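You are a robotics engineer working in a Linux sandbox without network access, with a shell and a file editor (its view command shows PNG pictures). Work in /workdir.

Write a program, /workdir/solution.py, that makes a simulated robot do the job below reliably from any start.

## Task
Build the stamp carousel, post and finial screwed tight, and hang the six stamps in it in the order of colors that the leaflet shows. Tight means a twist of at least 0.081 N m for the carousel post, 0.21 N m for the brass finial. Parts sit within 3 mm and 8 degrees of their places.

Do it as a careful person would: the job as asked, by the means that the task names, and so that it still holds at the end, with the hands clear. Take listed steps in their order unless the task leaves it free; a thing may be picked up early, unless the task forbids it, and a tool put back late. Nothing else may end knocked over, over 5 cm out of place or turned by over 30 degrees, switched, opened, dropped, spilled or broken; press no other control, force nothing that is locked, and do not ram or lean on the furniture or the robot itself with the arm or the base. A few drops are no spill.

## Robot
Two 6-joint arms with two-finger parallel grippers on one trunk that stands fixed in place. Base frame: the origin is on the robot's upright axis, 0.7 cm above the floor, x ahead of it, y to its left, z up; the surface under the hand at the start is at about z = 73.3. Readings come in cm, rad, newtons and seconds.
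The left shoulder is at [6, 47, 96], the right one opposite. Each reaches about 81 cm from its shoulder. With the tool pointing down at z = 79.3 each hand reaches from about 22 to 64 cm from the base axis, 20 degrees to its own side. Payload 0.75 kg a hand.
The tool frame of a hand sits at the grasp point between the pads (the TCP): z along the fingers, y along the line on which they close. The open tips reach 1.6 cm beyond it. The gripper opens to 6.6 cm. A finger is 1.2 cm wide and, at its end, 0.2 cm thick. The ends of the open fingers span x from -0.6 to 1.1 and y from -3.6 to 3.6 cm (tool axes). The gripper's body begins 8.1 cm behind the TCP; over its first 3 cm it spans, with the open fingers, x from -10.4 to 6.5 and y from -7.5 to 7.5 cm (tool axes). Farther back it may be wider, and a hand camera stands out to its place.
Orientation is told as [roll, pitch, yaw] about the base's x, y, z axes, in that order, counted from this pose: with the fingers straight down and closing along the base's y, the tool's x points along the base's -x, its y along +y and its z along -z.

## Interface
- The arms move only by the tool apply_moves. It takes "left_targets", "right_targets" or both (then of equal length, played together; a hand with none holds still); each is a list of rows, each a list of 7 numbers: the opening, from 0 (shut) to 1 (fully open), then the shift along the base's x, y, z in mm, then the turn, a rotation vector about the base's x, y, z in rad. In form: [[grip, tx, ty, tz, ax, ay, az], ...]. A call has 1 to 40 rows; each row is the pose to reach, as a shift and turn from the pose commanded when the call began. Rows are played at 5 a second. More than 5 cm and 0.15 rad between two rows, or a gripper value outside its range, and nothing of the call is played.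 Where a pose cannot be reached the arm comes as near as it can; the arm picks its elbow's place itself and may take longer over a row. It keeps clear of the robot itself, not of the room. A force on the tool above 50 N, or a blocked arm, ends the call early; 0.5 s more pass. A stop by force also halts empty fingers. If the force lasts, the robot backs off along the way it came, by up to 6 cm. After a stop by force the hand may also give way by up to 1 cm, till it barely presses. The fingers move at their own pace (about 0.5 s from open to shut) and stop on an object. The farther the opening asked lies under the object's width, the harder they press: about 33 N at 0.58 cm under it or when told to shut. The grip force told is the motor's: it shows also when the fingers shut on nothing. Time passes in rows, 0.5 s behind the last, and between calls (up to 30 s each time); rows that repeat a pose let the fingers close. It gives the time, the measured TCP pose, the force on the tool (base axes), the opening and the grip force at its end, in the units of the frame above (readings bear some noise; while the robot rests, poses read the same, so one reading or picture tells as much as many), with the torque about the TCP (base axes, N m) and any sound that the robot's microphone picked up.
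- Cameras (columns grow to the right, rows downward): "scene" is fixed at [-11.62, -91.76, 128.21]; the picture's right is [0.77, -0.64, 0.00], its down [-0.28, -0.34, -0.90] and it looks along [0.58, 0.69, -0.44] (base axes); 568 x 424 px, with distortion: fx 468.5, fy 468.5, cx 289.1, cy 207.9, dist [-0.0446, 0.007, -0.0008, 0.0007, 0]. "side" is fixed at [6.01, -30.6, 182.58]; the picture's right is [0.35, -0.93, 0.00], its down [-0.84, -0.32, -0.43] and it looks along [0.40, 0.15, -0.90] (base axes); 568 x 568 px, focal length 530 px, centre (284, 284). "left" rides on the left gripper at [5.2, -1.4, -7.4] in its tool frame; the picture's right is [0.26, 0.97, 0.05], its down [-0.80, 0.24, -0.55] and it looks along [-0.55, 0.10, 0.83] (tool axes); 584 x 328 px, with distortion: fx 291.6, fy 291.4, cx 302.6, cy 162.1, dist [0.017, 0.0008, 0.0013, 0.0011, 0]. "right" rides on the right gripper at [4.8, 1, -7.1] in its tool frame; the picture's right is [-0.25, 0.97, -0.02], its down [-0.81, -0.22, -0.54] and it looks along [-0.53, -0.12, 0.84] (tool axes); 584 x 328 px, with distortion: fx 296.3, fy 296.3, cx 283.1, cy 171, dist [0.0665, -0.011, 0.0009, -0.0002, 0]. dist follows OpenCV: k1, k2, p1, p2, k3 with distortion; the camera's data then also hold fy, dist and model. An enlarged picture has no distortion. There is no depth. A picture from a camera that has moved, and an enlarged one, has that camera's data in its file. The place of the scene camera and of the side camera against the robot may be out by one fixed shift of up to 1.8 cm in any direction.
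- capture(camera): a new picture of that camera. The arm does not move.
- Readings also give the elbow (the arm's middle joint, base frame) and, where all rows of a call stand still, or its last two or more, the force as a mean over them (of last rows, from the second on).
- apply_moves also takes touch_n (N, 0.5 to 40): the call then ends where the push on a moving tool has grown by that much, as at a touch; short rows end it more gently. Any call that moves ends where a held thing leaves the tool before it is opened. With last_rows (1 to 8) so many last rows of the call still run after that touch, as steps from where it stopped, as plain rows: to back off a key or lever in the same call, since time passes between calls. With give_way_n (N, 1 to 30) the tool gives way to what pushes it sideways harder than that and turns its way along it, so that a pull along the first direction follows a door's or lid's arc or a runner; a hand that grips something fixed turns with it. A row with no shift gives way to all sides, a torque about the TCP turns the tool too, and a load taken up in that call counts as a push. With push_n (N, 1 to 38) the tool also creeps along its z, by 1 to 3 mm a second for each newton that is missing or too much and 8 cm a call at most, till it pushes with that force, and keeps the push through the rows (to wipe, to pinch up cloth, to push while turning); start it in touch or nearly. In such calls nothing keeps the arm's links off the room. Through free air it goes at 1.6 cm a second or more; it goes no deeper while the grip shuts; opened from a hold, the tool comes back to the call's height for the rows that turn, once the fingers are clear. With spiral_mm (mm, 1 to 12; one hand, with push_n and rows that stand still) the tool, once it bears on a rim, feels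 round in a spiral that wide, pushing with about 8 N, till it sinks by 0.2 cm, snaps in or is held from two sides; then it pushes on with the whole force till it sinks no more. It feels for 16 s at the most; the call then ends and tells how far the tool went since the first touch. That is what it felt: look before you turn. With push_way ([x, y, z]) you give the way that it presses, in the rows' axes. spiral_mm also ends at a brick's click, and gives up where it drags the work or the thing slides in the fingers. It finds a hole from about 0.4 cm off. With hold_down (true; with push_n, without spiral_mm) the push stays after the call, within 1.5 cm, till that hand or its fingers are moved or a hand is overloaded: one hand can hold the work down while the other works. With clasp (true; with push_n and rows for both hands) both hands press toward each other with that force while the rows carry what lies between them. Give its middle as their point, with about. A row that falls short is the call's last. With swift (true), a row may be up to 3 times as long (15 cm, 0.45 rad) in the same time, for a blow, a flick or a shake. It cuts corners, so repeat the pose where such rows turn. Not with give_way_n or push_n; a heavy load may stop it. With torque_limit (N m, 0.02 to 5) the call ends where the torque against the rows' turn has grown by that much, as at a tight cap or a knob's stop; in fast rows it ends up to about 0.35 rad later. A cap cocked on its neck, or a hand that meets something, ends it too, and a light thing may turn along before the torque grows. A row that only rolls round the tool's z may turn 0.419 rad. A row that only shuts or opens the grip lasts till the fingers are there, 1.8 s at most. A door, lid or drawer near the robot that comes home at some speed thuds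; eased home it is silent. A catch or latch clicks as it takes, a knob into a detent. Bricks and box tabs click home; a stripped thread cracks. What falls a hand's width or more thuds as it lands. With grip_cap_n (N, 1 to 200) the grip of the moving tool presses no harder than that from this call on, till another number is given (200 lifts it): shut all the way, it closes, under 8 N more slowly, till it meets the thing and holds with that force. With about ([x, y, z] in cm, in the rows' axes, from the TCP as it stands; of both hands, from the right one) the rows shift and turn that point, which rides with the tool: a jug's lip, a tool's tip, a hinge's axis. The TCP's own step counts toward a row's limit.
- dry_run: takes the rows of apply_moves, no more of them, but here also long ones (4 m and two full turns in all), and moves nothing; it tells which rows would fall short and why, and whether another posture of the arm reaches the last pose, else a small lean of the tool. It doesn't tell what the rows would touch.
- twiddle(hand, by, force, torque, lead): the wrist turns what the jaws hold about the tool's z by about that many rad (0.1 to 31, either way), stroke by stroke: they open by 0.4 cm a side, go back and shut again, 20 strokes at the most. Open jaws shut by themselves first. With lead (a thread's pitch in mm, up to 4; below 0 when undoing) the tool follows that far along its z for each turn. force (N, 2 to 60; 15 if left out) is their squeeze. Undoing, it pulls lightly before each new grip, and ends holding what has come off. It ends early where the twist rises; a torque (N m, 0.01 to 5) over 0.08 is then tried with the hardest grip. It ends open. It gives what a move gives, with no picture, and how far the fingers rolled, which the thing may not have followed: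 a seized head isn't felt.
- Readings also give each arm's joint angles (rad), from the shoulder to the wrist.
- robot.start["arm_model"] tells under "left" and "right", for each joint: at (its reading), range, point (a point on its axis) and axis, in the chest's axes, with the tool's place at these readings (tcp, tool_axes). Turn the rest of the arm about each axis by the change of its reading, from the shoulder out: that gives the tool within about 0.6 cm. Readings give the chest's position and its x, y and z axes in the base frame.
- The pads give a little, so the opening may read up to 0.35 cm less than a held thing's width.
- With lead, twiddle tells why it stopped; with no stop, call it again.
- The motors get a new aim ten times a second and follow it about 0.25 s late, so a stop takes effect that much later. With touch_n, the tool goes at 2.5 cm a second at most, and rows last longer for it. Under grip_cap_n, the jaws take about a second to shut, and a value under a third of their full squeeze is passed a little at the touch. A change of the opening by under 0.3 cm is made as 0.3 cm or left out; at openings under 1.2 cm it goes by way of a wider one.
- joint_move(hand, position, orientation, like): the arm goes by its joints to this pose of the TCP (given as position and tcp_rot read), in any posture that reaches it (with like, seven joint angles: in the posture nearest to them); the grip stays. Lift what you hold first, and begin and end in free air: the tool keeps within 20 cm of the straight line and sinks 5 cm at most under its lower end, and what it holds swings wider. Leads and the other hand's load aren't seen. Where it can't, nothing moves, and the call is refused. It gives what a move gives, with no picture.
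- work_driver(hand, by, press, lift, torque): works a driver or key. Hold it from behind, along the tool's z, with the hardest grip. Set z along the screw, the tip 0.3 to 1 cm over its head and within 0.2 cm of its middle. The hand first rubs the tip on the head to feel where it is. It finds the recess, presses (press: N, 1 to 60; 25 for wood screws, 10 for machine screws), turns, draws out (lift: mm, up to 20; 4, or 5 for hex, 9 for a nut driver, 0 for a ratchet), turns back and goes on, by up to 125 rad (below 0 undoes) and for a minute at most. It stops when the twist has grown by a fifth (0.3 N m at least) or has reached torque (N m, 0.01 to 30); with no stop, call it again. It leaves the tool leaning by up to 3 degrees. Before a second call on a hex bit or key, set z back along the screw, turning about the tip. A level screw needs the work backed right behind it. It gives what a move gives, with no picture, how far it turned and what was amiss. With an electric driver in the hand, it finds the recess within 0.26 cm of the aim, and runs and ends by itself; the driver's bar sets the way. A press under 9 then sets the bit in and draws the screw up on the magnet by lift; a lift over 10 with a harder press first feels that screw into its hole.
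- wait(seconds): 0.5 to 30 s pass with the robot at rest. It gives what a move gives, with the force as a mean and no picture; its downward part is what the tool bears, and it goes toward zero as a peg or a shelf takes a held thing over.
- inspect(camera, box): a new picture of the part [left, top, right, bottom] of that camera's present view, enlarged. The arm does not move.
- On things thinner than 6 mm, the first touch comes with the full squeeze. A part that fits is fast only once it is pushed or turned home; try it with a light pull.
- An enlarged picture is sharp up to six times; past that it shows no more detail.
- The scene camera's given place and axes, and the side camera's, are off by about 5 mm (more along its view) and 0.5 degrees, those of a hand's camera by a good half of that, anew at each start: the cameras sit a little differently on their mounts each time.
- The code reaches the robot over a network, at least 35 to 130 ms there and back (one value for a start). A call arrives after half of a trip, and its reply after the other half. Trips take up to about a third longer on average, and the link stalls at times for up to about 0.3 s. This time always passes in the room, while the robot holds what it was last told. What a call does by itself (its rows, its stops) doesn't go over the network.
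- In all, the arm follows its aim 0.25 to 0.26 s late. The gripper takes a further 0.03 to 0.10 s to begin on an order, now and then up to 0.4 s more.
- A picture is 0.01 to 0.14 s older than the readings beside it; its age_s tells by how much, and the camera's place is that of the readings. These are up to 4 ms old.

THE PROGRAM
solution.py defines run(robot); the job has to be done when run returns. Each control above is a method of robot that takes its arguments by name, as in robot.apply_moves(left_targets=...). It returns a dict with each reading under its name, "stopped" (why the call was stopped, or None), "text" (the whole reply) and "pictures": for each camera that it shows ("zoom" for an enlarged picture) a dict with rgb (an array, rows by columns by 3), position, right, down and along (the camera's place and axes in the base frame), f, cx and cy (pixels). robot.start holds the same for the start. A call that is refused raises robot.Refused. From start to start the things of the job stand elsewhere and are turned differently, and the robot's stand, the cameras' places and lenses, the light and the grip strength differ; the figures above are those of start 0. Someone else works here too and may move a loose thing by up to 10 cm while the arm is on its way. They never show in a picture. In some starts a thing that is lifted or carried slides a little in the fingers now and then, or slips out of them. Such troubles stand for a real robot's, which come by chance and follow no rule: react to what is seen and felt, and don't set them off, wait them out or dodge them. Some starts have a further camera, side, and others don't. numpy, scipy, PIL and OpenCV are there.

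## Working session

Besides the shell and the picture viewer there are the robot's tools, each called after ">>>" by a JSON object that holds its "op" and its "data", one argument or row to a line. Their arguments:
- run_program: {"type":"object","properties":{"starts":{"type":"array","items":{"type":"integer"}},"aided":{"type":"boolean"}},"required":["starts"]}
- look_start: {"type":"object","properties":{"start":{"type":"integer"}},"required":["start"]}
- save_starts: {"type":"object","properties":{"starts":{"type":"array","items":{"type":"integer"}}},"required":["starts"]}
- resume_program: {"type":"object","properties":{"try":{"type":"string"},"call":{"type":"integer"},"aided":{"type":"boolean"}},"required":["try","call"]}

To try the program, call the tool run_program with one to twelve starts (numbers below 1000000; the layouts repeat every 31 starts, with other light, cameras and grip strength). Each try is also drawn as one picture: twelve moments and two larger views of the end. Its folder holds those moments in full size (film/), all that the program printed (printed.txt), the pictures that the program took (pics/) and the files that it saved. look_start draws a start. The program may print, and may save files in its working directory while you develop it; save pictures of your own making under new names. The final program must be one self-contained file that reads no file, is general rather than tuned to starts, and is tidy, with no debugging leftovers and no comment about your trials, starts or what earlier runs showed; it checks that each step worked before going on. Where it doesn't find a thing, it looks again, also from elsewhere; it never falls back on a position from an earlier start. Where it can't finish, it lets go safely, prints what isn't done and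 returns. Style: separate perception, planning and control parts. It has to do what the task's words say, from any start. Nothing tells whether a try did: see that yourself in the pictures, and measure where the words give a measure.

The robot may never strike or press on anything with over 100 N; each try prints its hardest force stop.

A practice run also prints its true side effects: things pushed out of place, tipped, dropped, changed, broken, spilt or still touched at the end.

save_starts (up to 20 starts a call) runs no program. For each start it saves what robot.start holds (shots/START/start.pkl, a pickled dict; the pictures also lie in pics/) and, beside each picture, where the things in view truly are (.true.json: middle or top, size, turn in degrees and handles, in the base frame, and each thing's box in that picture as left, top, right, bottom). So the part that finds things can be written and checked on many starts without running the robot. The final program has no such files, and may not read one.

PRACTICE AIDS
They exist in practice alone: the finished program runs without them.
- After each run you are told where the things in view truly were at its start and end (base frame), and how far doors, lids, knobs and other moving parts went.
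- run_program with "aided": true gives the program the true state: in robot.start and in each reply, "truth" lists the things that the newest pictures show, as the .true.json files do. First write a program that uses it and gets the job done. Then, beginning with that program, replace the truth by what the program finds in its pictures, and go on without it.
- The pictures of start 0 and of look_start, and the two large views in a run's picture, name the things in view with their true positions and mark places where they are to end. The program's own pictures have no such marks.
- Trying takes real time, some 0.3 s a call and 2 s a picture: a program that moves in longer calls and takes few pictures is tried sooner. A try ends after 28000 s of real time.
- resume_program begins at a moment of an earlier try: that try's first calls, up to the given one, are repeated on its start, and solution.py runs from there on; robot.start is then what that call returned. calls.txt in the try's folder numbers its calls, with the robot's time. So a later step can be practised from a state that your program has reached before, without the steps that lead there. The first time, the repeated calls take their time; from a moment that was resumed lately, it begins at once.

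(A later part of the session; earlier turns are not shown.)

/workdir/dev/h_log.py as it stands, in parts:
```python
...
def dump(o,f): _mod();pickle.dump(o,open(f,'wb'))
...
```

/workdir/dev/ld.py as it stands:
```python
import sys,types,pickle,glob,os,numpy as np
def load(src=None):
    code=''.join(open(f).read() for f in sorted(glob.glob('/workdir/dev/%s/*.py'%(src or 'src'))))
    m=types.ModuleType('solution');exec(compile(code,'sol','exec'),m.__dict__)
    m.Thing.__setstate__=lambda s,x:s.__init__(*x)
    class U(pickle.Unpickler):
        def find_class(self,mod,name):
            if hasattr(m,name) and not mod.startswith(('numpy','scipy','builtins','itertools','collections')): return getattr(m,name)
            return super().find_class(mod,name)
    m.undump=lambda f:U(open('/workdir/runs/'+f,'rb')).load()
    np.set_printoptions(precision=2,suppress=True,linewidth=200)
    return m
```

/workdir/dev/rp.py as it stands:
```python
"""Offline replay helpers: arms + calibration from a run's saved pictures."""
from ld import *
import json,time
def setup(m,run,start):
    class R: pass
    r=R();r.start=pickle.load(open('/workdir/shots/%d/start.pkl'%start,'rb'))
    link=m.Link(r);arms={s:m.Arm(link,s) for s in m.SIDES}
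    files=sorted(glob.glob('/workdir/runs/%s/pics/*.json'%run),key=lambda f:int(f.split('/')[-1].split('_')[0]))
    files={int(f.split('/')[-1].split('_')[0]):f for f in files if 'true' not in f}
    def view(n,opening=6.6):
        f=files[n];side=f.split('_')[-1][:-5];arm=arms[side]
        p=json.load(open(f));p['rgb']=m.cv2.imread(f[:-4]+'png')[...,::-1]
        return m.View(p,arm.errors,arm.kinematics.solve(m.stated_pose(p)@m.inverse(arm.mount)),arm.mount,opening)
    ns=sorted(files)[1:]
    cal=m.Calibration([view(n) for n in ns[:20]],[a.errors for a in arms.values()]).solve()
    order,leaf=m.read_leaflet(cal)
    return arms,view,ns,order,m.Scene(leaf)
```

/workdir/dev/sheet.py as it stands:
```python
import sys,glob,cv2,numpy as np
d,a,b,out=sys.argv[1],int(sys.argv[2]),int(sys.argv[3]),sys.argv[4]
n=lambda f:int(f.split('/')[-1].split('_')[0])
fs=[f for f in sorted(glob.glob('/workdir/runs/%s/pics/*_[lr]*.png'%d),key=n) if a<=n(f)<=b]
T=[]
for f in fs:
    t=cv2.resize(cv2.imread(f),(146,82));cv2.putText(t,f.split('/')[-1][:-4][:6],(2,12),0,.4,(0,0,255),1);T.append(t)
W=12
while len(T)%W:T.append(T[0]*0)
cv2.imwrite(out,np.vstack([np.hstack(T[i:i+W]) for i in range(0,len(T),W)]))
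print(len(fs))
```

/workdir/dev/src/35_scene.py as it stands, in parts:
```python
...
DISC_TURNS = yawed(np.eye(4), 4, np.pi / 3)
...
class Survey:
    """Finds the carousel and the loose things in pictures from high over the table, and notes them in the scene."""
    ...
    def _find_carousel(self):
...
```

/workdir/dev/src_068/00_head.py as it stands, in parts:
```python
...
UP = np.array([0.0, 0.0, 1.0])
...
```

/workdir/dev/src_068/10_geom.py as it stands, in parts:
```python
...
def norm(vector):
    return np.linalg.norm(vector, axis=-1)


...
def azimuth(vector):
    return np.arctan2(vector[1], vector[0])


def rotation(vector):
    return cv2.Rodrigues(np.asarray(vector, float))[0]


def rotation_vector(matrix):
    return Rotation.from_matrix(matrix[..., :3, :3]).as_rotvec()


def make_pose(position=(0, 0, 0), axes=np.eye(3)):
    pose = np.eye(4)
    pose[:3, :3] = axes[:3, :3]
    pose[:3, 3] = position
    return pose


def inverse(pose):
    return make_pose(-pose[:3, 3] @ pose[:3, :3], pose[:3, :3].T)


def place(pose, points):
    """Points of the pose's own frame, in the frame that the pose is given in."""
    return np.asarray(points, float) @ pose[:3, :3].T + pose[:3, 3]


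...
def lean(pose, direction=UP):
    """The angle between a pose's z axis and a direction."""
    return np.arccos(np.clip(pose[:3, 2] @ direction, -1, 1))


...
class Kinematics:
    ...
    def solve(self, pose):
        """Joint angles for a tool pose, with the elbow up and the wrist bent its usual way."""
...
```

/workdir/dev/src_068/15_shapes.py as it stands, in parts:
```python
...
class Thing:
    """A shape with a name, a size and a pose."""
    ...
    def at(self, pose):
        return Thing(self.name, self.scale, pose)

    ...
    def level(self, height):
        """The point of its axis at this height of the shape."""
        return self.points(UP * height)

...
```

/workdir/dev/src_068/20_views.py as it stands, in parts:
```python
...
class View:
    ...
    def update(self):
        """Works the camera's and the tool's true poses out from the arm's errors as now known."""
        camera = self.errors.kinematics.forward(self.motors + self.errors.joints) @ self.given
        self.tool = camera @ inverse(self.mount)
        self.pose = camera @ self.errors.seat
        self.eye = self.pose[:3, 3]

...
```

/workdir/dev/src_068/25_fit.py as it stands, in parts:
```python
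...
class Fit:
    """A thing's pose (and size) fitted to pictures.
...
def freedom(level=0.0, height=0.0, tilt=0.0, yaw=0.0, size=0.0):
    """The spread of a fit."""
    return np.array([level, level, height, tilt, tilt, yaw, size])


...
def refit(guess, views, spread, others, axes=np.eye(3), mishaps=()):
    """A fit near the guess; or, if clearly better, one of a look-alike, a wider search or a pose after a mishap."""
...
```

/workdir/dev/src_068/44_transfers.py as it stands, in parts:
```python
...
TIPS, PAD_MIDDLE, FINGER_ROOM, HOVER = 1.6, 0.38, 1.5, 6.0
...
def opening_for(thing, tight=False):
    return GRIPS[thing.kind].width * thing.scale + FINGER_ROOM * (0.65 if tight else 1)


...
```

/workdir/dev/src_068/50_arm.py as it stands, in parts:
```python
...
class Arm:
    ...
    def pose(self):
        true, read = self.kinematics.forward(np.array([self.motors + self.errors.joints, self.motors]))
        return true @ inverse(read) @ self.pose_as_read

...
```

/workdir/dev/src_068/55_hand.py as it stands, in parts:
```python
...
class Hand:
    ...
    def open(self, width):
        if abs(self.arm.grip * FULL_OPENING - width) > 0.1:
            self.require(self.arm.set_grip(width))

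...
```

View /workdir/view/order.png

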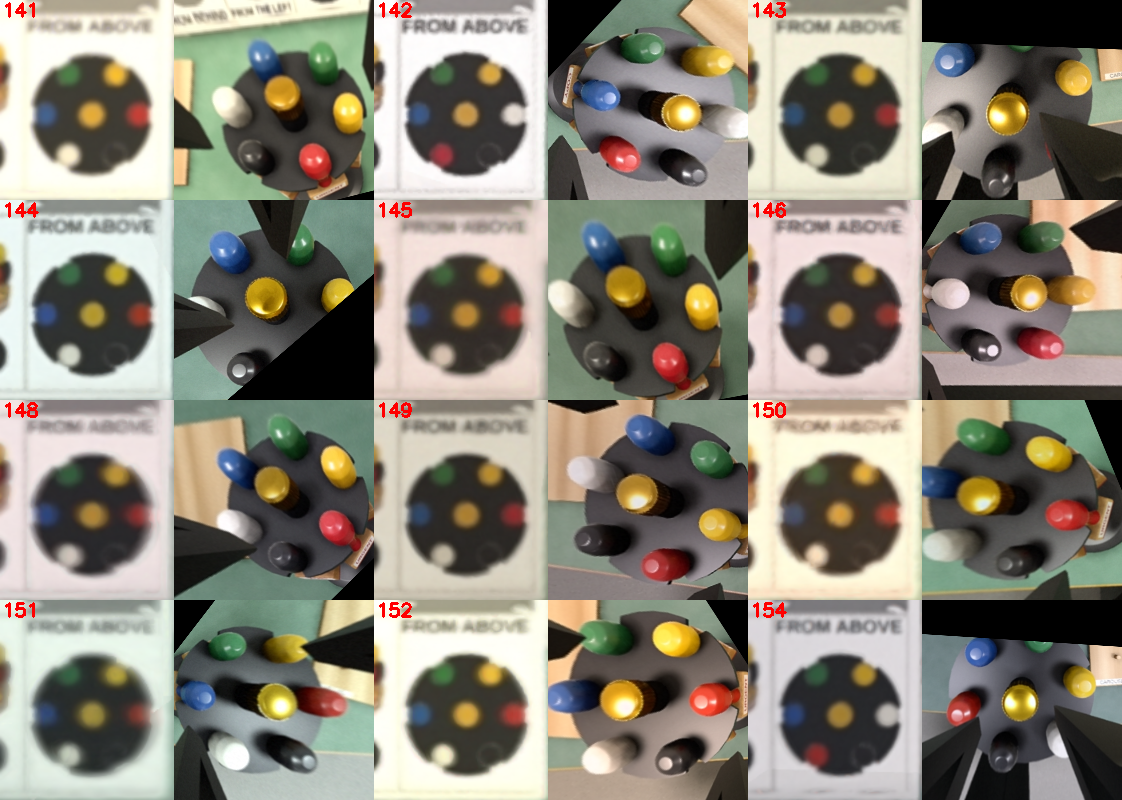

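```bash
cd /workdir/dev; cp ../solution.py final_071.py; cp -r src src_071; python3 sheet.py 071_start142 166 1700 ../view/s142.png; python3 sheet.py 071_start143 166 480 /tmp/a.png; python3 sheet.py 071_start145 166 330 /tmp/b.png;python3 sheet.py 071_start151 166 400 /tmp/c.png; python3 sheet.py 071_start149 166 1100 /tmp/d.png; python3 -c "
import cv2,numpy as np
cv2.imwrite('/workdir/view/sx.png',np.vstack([np.pad(cv2.imread('/tmp/%s.png'%k),((0,12),(0,0),(0,0)),constant_values=255) for k in 'abcd']))"
```

```text
271
46
33
39
132
```

View /workdir/view/s142.png

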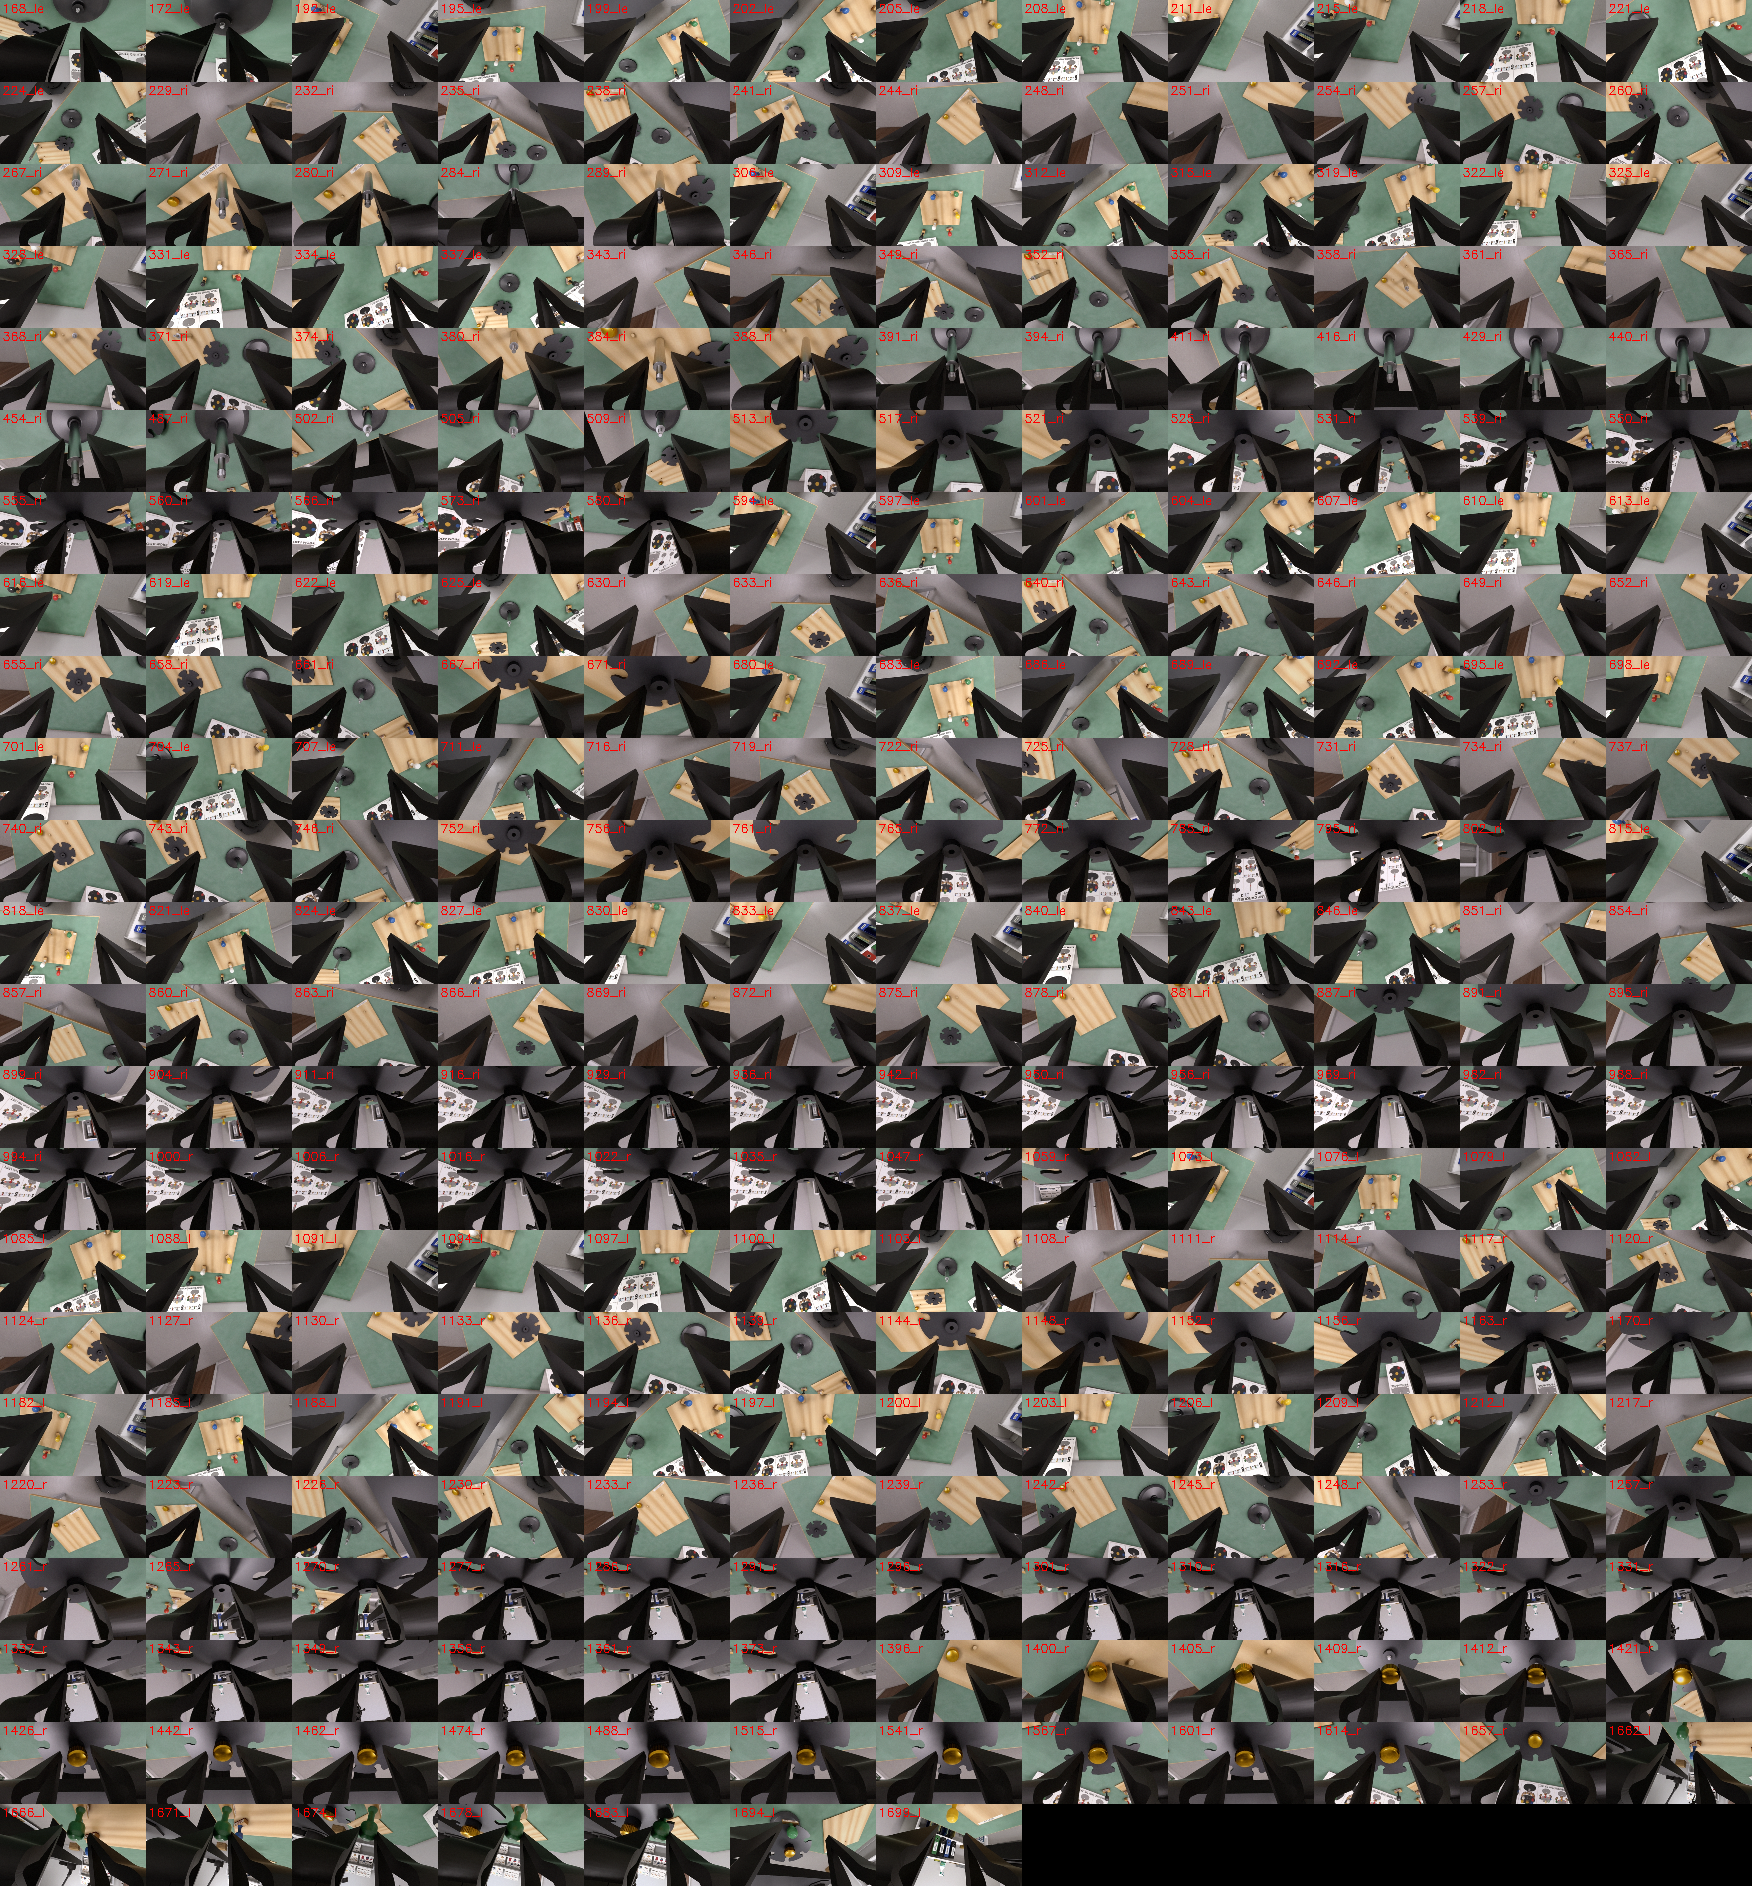

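View /workdir/view/sx.png

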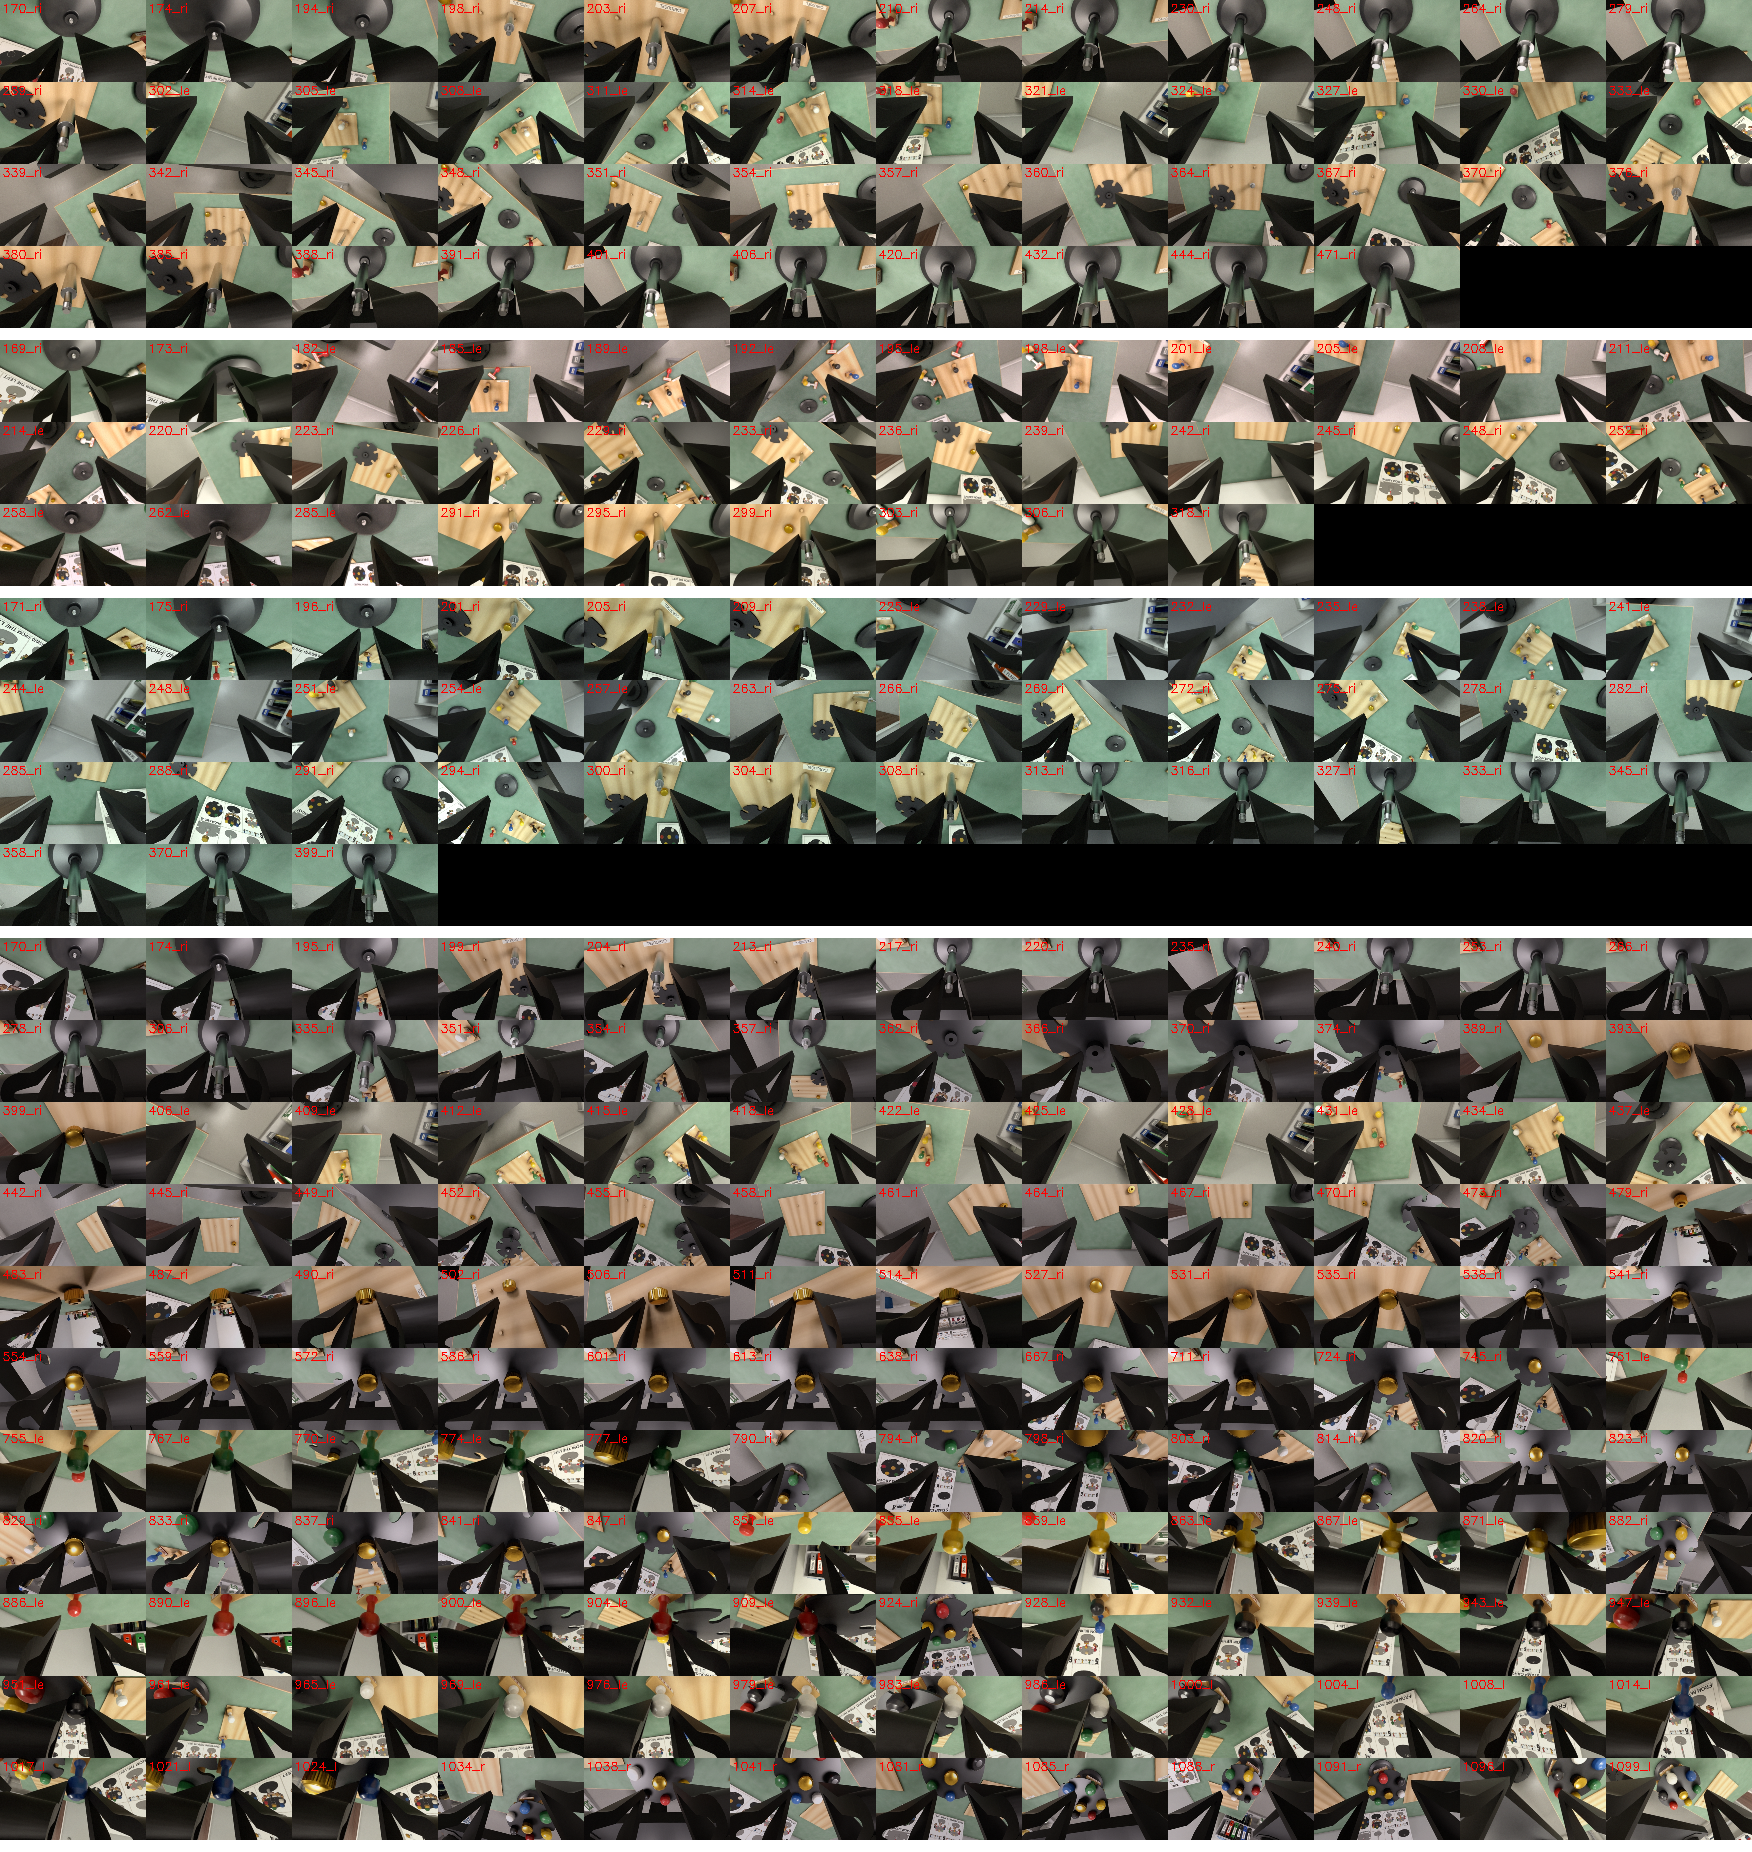

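```bash
cd /workdir/dev; cat h_log.py h2.py h3.py; grep -n "disc" src/44_transfers.py; sed -n 1,75p src/44_transfers.py
```

```text
# ---- development harness
import pickle,time,sys,os,traceback
cv2.setNumThreads(1)
np.set_printoptions(precision=2,suppress=True,linewidth=200)
def wrap(angle, period=2*np.pi): return (angle+period/2)%period-period/2
_LOG=None;TRUTH={};VIEWS=[];CALLS=[];NCALL=[0]
def log(*a):
    global _LOG
    if _LOG is None: _LOG=open('log.txt','w')
    print('[%d]'%NCALL[0],*a,file=_LOG,flush=True)
_call=Link.call
_std=('_position','_tcp_rot','_ft_force','_mean force','_moment','_gripper_width','_finger_force','_joint angles','_elbow')
def _logged(self,name,**k):
    NCALL[0]+=1
    r=_call(self,name,**k)
    CALLS.append((NCALL[0],name,k,{a:b for a,b in r.items() if a not in('pictures','text')}))
    TRUTH.update({t['name']:t for t in r.get('truth',[])})
    x={a:b for a,b in r.items() if b is not None and not a.endswith(_std) and a not in('text','clock','truth','pictures','taken','chest position','chest axes','stops so far') and 'allow a turn' not in a and 'stopped in' not in a and name!='inspect'}
    if x: log('   reply',name,{a:b for a,b in k.items() if 'targets' not in a},x)
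    return r
Link.call=_logged
_view0=Arm._view
def _v(self,p):
    v=_view0(self,p);v.number=NCALL[0];v.side=self.side;VIEWS.append(v);return v
Arm._view=_v
def state(a): return '%s p%s lean%s F%s M%s w%.2f g%.0f'%(a.side,a.pose[:3,3],np.degrees(a.pose[:2,2]),a.read('ft_force'),a.read('moment'),a.opening,a.read('finger_force'))
NAMES={'carousel foot':'foot','carousel post':'post','stamp holder disc':'disc','brass finial':'finial',**{c+' office stamp':c for c in COLOURS}}
LONG={v:k for k,v in NAMES.items()}
def tr(n): t=TRUTH.get(LONG[n]);return t and 'TRUE %s %s yaw %s tilt %s z %s'%(n,t['centre'],t['yaw'],t['tilt'],t['foot_top_z'])
def show(t): return '%s p%s lean%s yaw%.0f s%.3f'%(t.name,t.pose[:3,3],np.degrees(t.pose[:2,2]),np.degrees(azimuth(t.pose[:3,0])),t.scale)
def _mod(): sys.modules.setdefault(__name__,type(sys)(__name__)).__dict__.update(globals())
def dump(o,f): _mod();pickle.dump(o,open(f,'wb'))
def undump(f): _mod();return pickle.load(open(f,'rb'))
Link.__getstate__=lambda s:{'robot':None}
Thing.__getstate__=lambda s:(s.name,s.scale,s.pose)
Thing.__setstate__=lambda s,x:s.__init__(*x)

def truthgap(t):
    x=TRUTH.get(LONG.get(t.name))
    return x and 'vsT %s Tyaw %d tilt %d'%(((t.middle-x['centre'])*10).round().astype(int),x['yaw'],x['tilt'])
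def brief(*ns): return ' '.join('%s%s/%d/%d'%(n[:3],TRUTH[LONG[n]]['centre'],TRUTH[LONG[n]]['yaw'],TRUTH[LONG[n]]['tilt']) for n in ns if LONG[n] in TRUTH)
def hook(cls,name,after=None,before=None):
    f=getattr(cls,name)
    def g(*a,**k):
        b=before and before(*a,**k);r=f(*a,**k)
        if after: after(r,b,*a,**k)
        return r
    g.__name__=name;setattr(cls,name,g)
def _fit(r,b,f,*a):
    if f.count>100:
        log('   fit q%.2f s%.1f'%(f.quality,f.seen),show(f.thing),'d',((f.thing.middle-b)*10).round(1),truthgap(f.thing));f.views[-1].__dict__.setdefault('fits',[]).append(f.thing.at(f.thing.pose.copy()))
hook(Fit,'solve',_fit,lambda f,*a:f.thing.middle)
hook(Calibration,'solve',lambda r,b,c:log('cal',c.point,*[np.r_[np.degrees(e.values[:6]),e.values[6:9]*10].round(1) for e in c.errors]))
hook(Survey,'run',lambda r,b,s,*a,**k:log('SURVEY missing',r,'table %.1f s %s'%(s.scene.table,s.scene.scale),*['\n      %s %s'%(show(t),truthgap(t)) for t in s.scene.things.values()]))
hook(Search,'accept',lambda r,b,s,fits,*a:log('   accept',len(r),fits and fits[0].thing.kind,np.array(sorted([f.evidence for f in fits])[::-1][:9])))
hook(Transfer,'first_hop',lambda h,b,*a:log('HOP',h.name,h.side,'tilt %d cost %.1f'%(180-np.degrees(lean(h.grasp)),h.cost),h.goal[:3,3],h.final))
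hook(Hand,'go',lambda r,b,h,q:log('   go',h.arm.side,q,((h.arm.pose-h.arm.kinematics.forward(q))[:3,3]*10).round(1)))
hook(Hand,'move',lambda r,b,h,P,*a,**k:log('   move err',((h.arm.pose-P)[:3,3]*10).round(1),state(h.arm)))
hook(Hand,'look',lambda r,b,h,*a:h.load and log('   in hand',h.load.level(GRIPS[h.load.kind].height),np.degrees(h.load.pose[:3,2]).round(1),'w',h.arm.opening))
hook(Hand,'shut_on',lambda r,b,h,t,*a:log('   shut %.2f'%(h.arm.opening-GRIPS[t.kind].width*t.scale),state(h.arm)))
hook(Arm,'settle',lambda r,b,a,P,*x,**k:log('   settle',r,NCALL[0]-b,((a.pose-P)[:3,3]*10).round(1)),lambda *a,**k:NCALL[0])
hook(Arm,'bear',lambda r,b,a,F:log('   bear',F,'moved',((a.pose[:3,3]-b)*10).round(1),state(a)),lambda a,F:a.pose[:3,3])
TW=[]
hook(Arm,'twist',lambda r,b,a,n=1:(not TW or TW[-1][0]!=NCALL[0]) and TW.append((NCALL[0],'%d%s'%(r*100,'*'*(n>1)))))
def _tw(r,b,s,*a,**k): log('   turn',r,'moved',((s.arm.pose[:3,3]-b)*10).round(1),' '.join(x[1] for x in TW),s.arm.read('ft_force'),brief('foot',s.name));TW.clear()
for _n in('_turn','_tighten'): hook(Screwing,_n,_tw,lambda s,*a,**k:s.arm.pose[:3,3])
hook(Screwing,'_look_at_both',lambda r,b,s,*a:log('   MOUTH',((s.hand.held.level(0)-s.scene.stud_top(s.name))*10).round(1),brief('foot',s.name)))
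def _sits(r,b,s,name,number,*x):
    t=s.things[name];p=t.at(s.seat_for(t,number));S=s.seat(number);log('   SITS',r,((t.level(4.3)-p.level(4.3))@S[:3,:3]*10).round(1),np.degrees(rotation_vector(t.pose@inverse(p.pose))).round(1),trueseat(name,s.scale))
def trueseat(n,sc):
    if LONG[n] not in TRUTH: return ''
    d,t=TRUTH[LONG['disc']],TRUTH[LONG[n]];v=np.array(t['centre'])-d['centre'];a=np.degrees(azimuth(v));da=wrap(a-d['yaw'],60)
    return 'TRUE tan %.1f rad %.1f dz %.1f yaw %.0f tilt %d'%(-np.radians(da)*52,(norm(v[:2])-5.2*sc)*10,v[2],wrap(t['yaw']-(a-da)-90,180),t['tilt'])
hook(Scene,'sits_well',_sits)
def _ti(self,*a): Exception.__init__(self,*a);log('TROUBLE',*a)
Trouble.__init__=_ti
def _ck(job,step,*a):
    job.arms[0].link.call('wait',seconds=.5);log('STEP',job.steps[0][0],'cpu %d'%time.process_time());dump((job,TRUTH),'ck_%d.pkl'%NCALL[0])
hook(Job,'insist',None,_ck)
def _att(action,*a):
    try: action(*a)
    except Trouble as t: print('Trouble',t);return False
    except Exception: log('Error',traceback.format_exc());print('ERR');return False
    return True
Job.attempt=staticmethod(_att)
def verdict(job):
    if not TRUTH or not job.scene: return ''
    job.arms[0].link.call('capture',camera='scene');sc=job.scene.scale;d=TRUTH[LONG['disc']];E=[];A=[]
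    listing=[NAMES[t['name']] for t in CALLS[-1][3].get('truth',[]) if 'office' in t['name']]
    for n in listing:
        t=TRUTH[LONG[n]];v=np.array(t['centre'])-d['centre'];a=np.degrees(azimuth(v));da=wrap(a-d['yaw'],60);A.append(a)
        E.append([np.hypot(np.radians(da)*52,(norm(v[:2])-5.2*sc)*10),abs(wrap(t['yaw']-(a-da)-90,180)),t['tilt']])
    s='worst mm/yaw/tilt %s order %s'%(np.max(E,axis=0).round(1),(np.diff(A)%360/60).round().astype(int));log('VERDICT',s);return s
def run(robot):
    try:
        f=open('/workdir/dev/resume.txt').read().strip()
        if f:
            job,T=undump('/workdir/runs/'+f);TRUTH.update(T);l=job.arms[0].link;l.robot=robot;l.readings=robot.start;NCALL[0]=int(f[:-4].split('_')[-1])
        else: job=Job(robot)
        r=job.run();log('END',r);print('left:',r,verdict(job))
    except Exception: log(traceback.format_exc());print('ERR')
    dump(VIEWS,'views.pkl');dump(({a:b for a,b in robot.start.items() if a!='pictures'},CALLS),'calls.pkl')

def _lf(self, tools, worth):
    seen=[]
    def w(view):
        r=worth(view);seen.append(r);return r
    try: return _lf0(self, tools, w)
    finally: log('   LOOKFROM',self.arm.side,len(seen),np.sort(seen)[::-1][:3])
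_lf0=Hand.look_from;Hand.look_from=_lf
_bt0=block_turn
def block_turn(*a):
    r=_bt0(*a);log('   block_turn %.1f'%np.degrees(r));return r
_bs0=building_site
def building_site(*a):
    r=_bs0(*a);log('SITE',r);return r
7:         "disc": Grip(1.3, 0.6, 2.6, 45, 0.3), "finial": Grip(0.95, 0.65, 2.76, 135, 0.06),
193:        rests = [np.eye(4)] + ([lying(self.thing)] if self.thing.kind != "disc" else [])
# ======================================================================================
# Planning: grasps, places to put things down, and the carousel's site
# ======================================================================================

Grip = collections.namedtuple("Grip", "height depth width most_tilt swing")
GRIPS = {"foot": Grip(2.8, 0.5, 0.8, 0, 0.0), "post": Grip(7.3, 0.5, 1.8, 135, 0.3),
         "disc": Grip(1.3, 0.6, 2.6, 45, 0.3), "finial": Grip(0.95, 0.65, 2.76, 135, 0.06),
         "stamp": Grip(KNOB_MIDDLE, 0.75, 2.5, 135, 0.3)}
TIPS, PAD_MIDDLE, FINGER_ROOM, HOVER = 1.6, 0.38, 1.5, 6.0

Screw = collections.namedtuple("Screw", "first_tips tips off_axis turns grip_force tight")
SCREWS = {"post": Screw(8.5, 6.5, 0.0, 4.25, 22, 0.081), "finial": Screw(0.3, 0.3, 0.12, 5.4, 15, 0.21)}


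def opening_for(thing, tight=False):
    return GRIPS[thing.kind].width * thing.scale + FINGER_ROOM * (0.65 if tight else 1)


def slipped(thing, tool):
    """Poses into which a thing may have slid or swung between the fingers."""
    swing = tool[:3, 1] * (tool[:3, 1] @ turn_onto(thing.pose[:3, 2], UP))
    shares = np.linspace(0, 1, 1 + int(norm(swing) / 0.2))[1:]
    return ([shifted(thing.pose, -down * UP) for down in (0.35, 0.7)]
            + [turned(thing.pose, share * swing, thing.level(GRIPS[thing.kind].height)) for share in shares])


def stud_grasps(foot, way):
    """Tool poses in the foot's frame, just over the boss, with one finger behind the stud and one ahead on a way."""
    depth, across, poses = GRIPS["foot"].depth, azimuth(way @ foot.pose[:3, :3]) + np.pi / 2, []
    for tilt, skew in itertools.product(np.radians(np.arange(-56, 57, 8)), (0.0, -0.35, 0.35)):
        height = BOSS_TOP * foot.scale + 0.2 + depth * (np.cos(tilt) + abs(np.sin(tilt)))
        poses += yawed(make_pose(height * UP, tool_axes(across + skew, tilt))
                       @ inverse(make_pose([PAD_MIDDLE, 0, TIPS - depth])), 2)
    return np.array(poses)


def grasps_of(thing, shallow=False):
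    """Tool poses in the thing's frame: the fingers close across its axis and are tilted against it by any angle."""
    grip, poses = GRIPS[thing.kind], []
    depth = 0.4 if shallow else grip.depth
    for tilt in np.radians(np.arange(-grip.most_tilt, grip.most_tilt + 1, 11.25)):
        height = grip.height * thing.scale + max(0, depth * np.cos(tilt) + 0.45 * abs(np.sin(tilt)) - grip.depth)
        pad = [PAD_MIDDLE, 0, TIPS - depth]
        if tilt == 0 and thing.kind in SCREWS:
            height, pad = SCREWS[thing.kind].first_tips * thing.scale, [SCREWS[thing.kind].off_axis, 0, TIPS]
        poses += yawed(make_pose(height * UP, tool_axes(0, tilt)) @ inverse(make_pose(pad)), 48 if shallow else 24)
    return np.array(poses)


def backed(pose, distance):
    """A tool pose drawn back along the fingers."""
    return pose @ make_pose(-distance * UP)


def way_back(scene, arm):
    """The shift by which open fingers leave a thing: back along them, or more steeply to keep off loose things."""
    tool, kinematics = arm.pose, arm.kinematics
    loose = [thing.skin for thing in scene.others(*scene.mounted) if norm(thing.skin - tool[:3, 3]).min() > 2.0]
    planner = Planner(kinematics, np.vstack([np.zeros((0, 3)), *loose]), -np.inf, arm.opening)
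    upward = UP - tool[2, 1] * tool[:3, 1]
    ways = {rise: HOVER * unit(rise * upward - tool[:3, 2]) for rise in (0.0, 0.4, 0.9, 2.5)}

    def worth(rise):
        postures = kinematics.solve(np.array([shifted(tool, share * ways[rise]) for share in np.linspace(0.2, 1, 5)]))
        if rise and kinematics.slack(postures).min() < 0:
            return -np.inf
        return min(1.5, *map(planner.clearance, postures)) - 0.1 * rise

    return ways[max(ways, key=worth)]


def pointing_down(kinematics, point, roll):
    """The pose of the tool that points straight down at a point with the wrist rolled by this much."""
    posture = kinematics.solve(make_pose(point, tool_axes(0)))
    return kinematics.forward(np.r_[posture[:5], roll * kinematics.mirror])
```

>>> {"op": "save_starts", "data": {
  "starts": [141,142,143,144,145,146,148,149,150,151,152,154]
}}

```text
shots/141: start.pkl, pics/000_scene.true.json, pics/000_right.true.json, pics/000_left.true.json, pics/000_side.true.json
shots/142: start.pkl, pics/000_scene.true.json, pics/000_right.true.json, pics/000_left.true.json, pics/000_side.true.json
shots/143: start.pkl, pics/000_scene.true.json, pics/000_right.true.json, pics/000_left.true.json, pics/000_side.true.json
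shots/144: start.pkl, pics/000_scene.true.json, pics/000_right.true.json, pics/000_left.true.json, pics/000_side.true.json
shots/145: start.pkl, pics/000_scene.true.json, pics/000_right.true.json, pics/000_left.true.json, pics/000_side.true.json
shots/146: start.pkl, pics/000_scene.true.json, pics/000_right.true.json, pics/000_left.true.json, pics/000_side.true.json
shots/148: start.pkl, pics/000_scene.true.json, pics/000_right.true.json, pics/000_left.true.json, pics/000_side.true.json
shots/149: start.pkl, pics/000_scene.true.json, pics/000_right.true.json, pics/000_left.true.json, pics/000_side.true.json
shots/150: start.pkl, pics/000_scene.true.json, pics/000_right.true.json, pics/000_left.true.json, pics/000_side.true.json
shots/151: start.pkl, pics/000_scene.true.json, pics/000_right.true.json, pics/000_left.true.json, pics/000_side.true.json
shots/152: start.pkl, pics/000_scene.true.json, pics/000_right.true.json, pics/000_left.true.json, pics/000_side.true.json
shots/154: start.pkl, pics/000_scene.true.json, pics/000_right.true.json, pics/000_left.true.json, pics/000_side.true.json
```

```bash
cd /workdir/dev; ls ../runs/068_start136/pics | wc -l; cat > tdisc.py <<'E'
from rp import *
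import sys
m=load();globals().update(m.__dict__);sys.modules['solution']=m
for run in sys.argv[1:]:
    st=int(run.split('start')[1]);out=[]
    arms,view,ns,order,sc=setup(m,run,st)
    Survey(sc,[view(n) for n in ns[20:42]])._find_carousel();s=sc.scale
    T={n:view(n).tool for n in ns[42:]};seq=ns[42:]
    i=next(i for i in range(len(seq)-2) if all(norm((T[seq[i+k]]-T[seq[i+k+1]])[:3,3])<.8 and abs(norm(rotation_vector(T[seq[i+k]]@inverse(T[seq[i+k+1]])))-2.1)<.1 for k in (0,1)))
    c=T[seq[i+2]][:3,3];post=Thing('post',s,make_pose(c-(3.2+12.8*s)*UP));PV=[view(n,opening_for(post)) for n in seq[i:i+3]]
    P=np.array([refit(post,[v],freedom(.25,.1),[]).thing.level(12.8) for v in PV]);top=P.mean(0)
    out.append('%s s%.3f top %s spread %s height vs table %.2f'%(run,s,top,((P-top)*10).round(1).ravel(),top[2]-sc.table-15.1*s))
    S=[n for n in seq[i+3:] if norm(T[n][:3,3]-top)<4.6 and T[n][2,3]>top[2]+1.5]
    DV=[]
    for n in S:
        v=view(n,2.6*s-.2);g=Thing('disc',s,make_pose(place(v.tool,[PAD_MIDDLE,0,1.0])-1.3*UP))
        f=max([Fit(g.at(g.pose@y),[v],np.array([.3,.08,.3,.015,.1,.15,0]),[],v.tool).solve() for y in DISC_TURNS],key=lambda f:f.evidence)
        if f.quality<.45: continue
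        DV.append((n,v,f.thing))
    for n,v,d in DV[:2]+DV[2:][-1:] if st!=142 else DV:
        ax=rotation((azimuth(v.tool[:3,1])-np.pi/2)*UP)
        out.append('   %d tooltilt %4.0f yaw %4.0f disc lean(tool) %s off(tool) %s hub in hand %s'%(n,np.degrees(np.arcsin(v.tool[:3,2]@ax[:,0])),np.degrees(azimuth(ax[:,0])),np.degrees(d.pose[:3,2]@ax)[:2].round(1),((d.level(0)-top)@ax*10).round(1),place(inverse(v.tool),d.level(1.3))))
    out.append('   spots %d'%len(DV));print('\n'.join(out),flush=True)
    pickle.dump((sc,post,PV,DV),open('disc_%d.pkl'%st,'wb'))
E
export OMP_NUM_THREADS=1 OPENBLAS_NUM_THREADS=1; time (ls ../runs | grep -E '^(071|068)' | xargs -n 1 -P 2 python3 tdisc.py > /tmp/disc.txt 2>&1); grep -v '^   [0-9]' /tmp/disc.txt | paste - - | cut -c1-200
```

```text
374
068_start132 s0.923 top [32.33 -5.57 88.56] spread [-0.7  0.1 -0.8  0.4  0.1  0.1  0.2 -0.2  0.7] height vs table -0.11	   spots 1
068_start131 s0.973 top [31.61 -5.12 89.46] spread [ 0.4 -0.2 -0.8 -0.5 -0.4  0.   0.2  0.5  0.8] height vs table 0.06	   spots 1
068_start133 s1.064 top [39.81 -8.54 90.48] spread [-0.9 -0.9 -0.1 -0.2  1.2  0.1  1.1 -0.3 -0.1] height vs table -0.25	   spots 1
068_start134 s0.912 top [36.28 -6.83 88.1 ] spread [-0.7  0.5 -0.8  0.6  0.1  0.6  0.1 -0.6  0.3] height vs table -0.04	   spots 1
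068_start135 s0.934 top [39.06 -9.17 87.57] spread [-0.8  0.9 -0.5  1.   0.1  0.6 -0.2 -1.  -0.1] height vs table -0.21	   spots 6
068_start136 s0.918 top [36.85 -8.36 89.11] spread [ 1.1 -0.1  0.2 -1.  -0.7  0.  -0.1  0.9 -0.3] height vs table 0.03	   spots 15
068_start138 s1.051 top [37.42 -7.03 89.96] spread [ 0.3 -1.4 -0.6 -1.5  0.3  0.5  1.1  1.   0.1] height vs table 0.10	   spots 1
068_start137 s0.949 top [37.4  -9.51 89.1 ] spread [-0.4  0.8  0.1  0.8  0.3  0.7 -0.4 -1.1 -0.8] height vs table -0.14	   spots 6
068_start139 s0.958 top [34.19 -5.3  88.03] spread [-0.2  0.5 -0.2  0.4 -0.2  0.1 -0.2 -0.4  0.1] height vs table 0.00	   spots 6
068_start140 s0.973 top [33.69 -6.48 88.66] spread [ 0.5 -0.8  0.1 -0.9  0.1  0.   0.4  0.6 -0.1] height vs table 0.03	   spots 1
068_start277 s0.917 top [29.77 -8.28 87.86] spread [-0.2  0.6 -0.7  0.4 -0.4  0.4 -0.2 -0.2  0.3] height vs table 0.02	   spots 1
068_start271 s0.995 top [ 46.5  -11.08  89.03] spread [ 1.3  0.1 -0.1 -0.5 -1.2 -0.1 -0.9  1.1  0.2] height vs table 0.13	   spots 6
071_start141 s0.959 top [38.13 -6.61 89.55] spread [ 1.1 -0.7 -0.4 -1.4 -0.8  0.1  0.3  1.5  0.3] height vs table 0.17	   spots 16
071_start142 s0.954 top [38.26 -2.58 89.9 ] spread [ 1.7 -0.5  0.7 -1.1 -1.2 -0.6 -0.6  1.7 -0.1] height vs table 0.03	   spots 41
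071_start143 s1.045 top [37.16 -8.01 90.12] spread [-0.3  0.8 -0.3  0.9 -0.4 -0.6 -0.6 -0.4  0.9] height vs table -0.05	   spots 1
071_start144 s1.043 top [33.66 -8.33 89.06] spread [-0.7  0.2 -1.1  0.8  0.1  0.3 -0.1 -0.3  0.8] height vs table 0.24	   spots 1
071_start145 s0.987 top [33.86 -6.72 88.65] spread [ 0.8 -0.7 -0.4 -1.1 -0.6  0.5  0.3  1.3 -0. ] height vs table 0.09	   spots 1
071_start146 s0.970 top [31.28 -5.25 87.84] spread [-0.9  0.7 -0.2  1.2  0.2 -0.2 -0.4 -0.9  0.4] height vs table -0.21	   spots 1
071_start148 s0.942 top [34.35 -6.75 87.73] spread [ 0.3  0.  -1.3 -0.5 -0.7  1.1  0.2  0.6  0.3] height vs table 0.10	   spots 1
071_start149 s1.016 top [39.04 -6.67 88.52] spread [-0.4 -0.7 -0.6 -0.5  0.5  0.3  1.   0.2  0.3] height vs table 0.03	   spots 1
071_start150 s0.969 top [34.43 -8.05 88.51] spread [ 0.9 -0.3  0.1 -0.6 -0.5 -0.1 -0.3  0.8 -0. ] height vs table 0.11	   spots 1
071_start151 s0.949 top [35.9  -6.73 88.38] spread [ 0.1 -0.4  0.5 -0.3  0.3 -0.2  0.2  0.  -0.3] height vs table -0.09	   spots 1
071_start152 s1.064 top [34.29 -6.75 90.18] spread [ 0.5  0.5  0.9  0.5 -0.4 -0.6 -1.  -0.1 -0.3] height vs table -0.11	   spots 1
071_start154 s0.958 top [38.92 -6.04 89.09] spread [ 0.1  0.1  0.5  0.2 -0.1 -0.3 -0.3 -0.  -0.2] height vs table 0.01	   spots 1
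real	2m48.680s
user	4m51.983s
sys	0m12.816s
```

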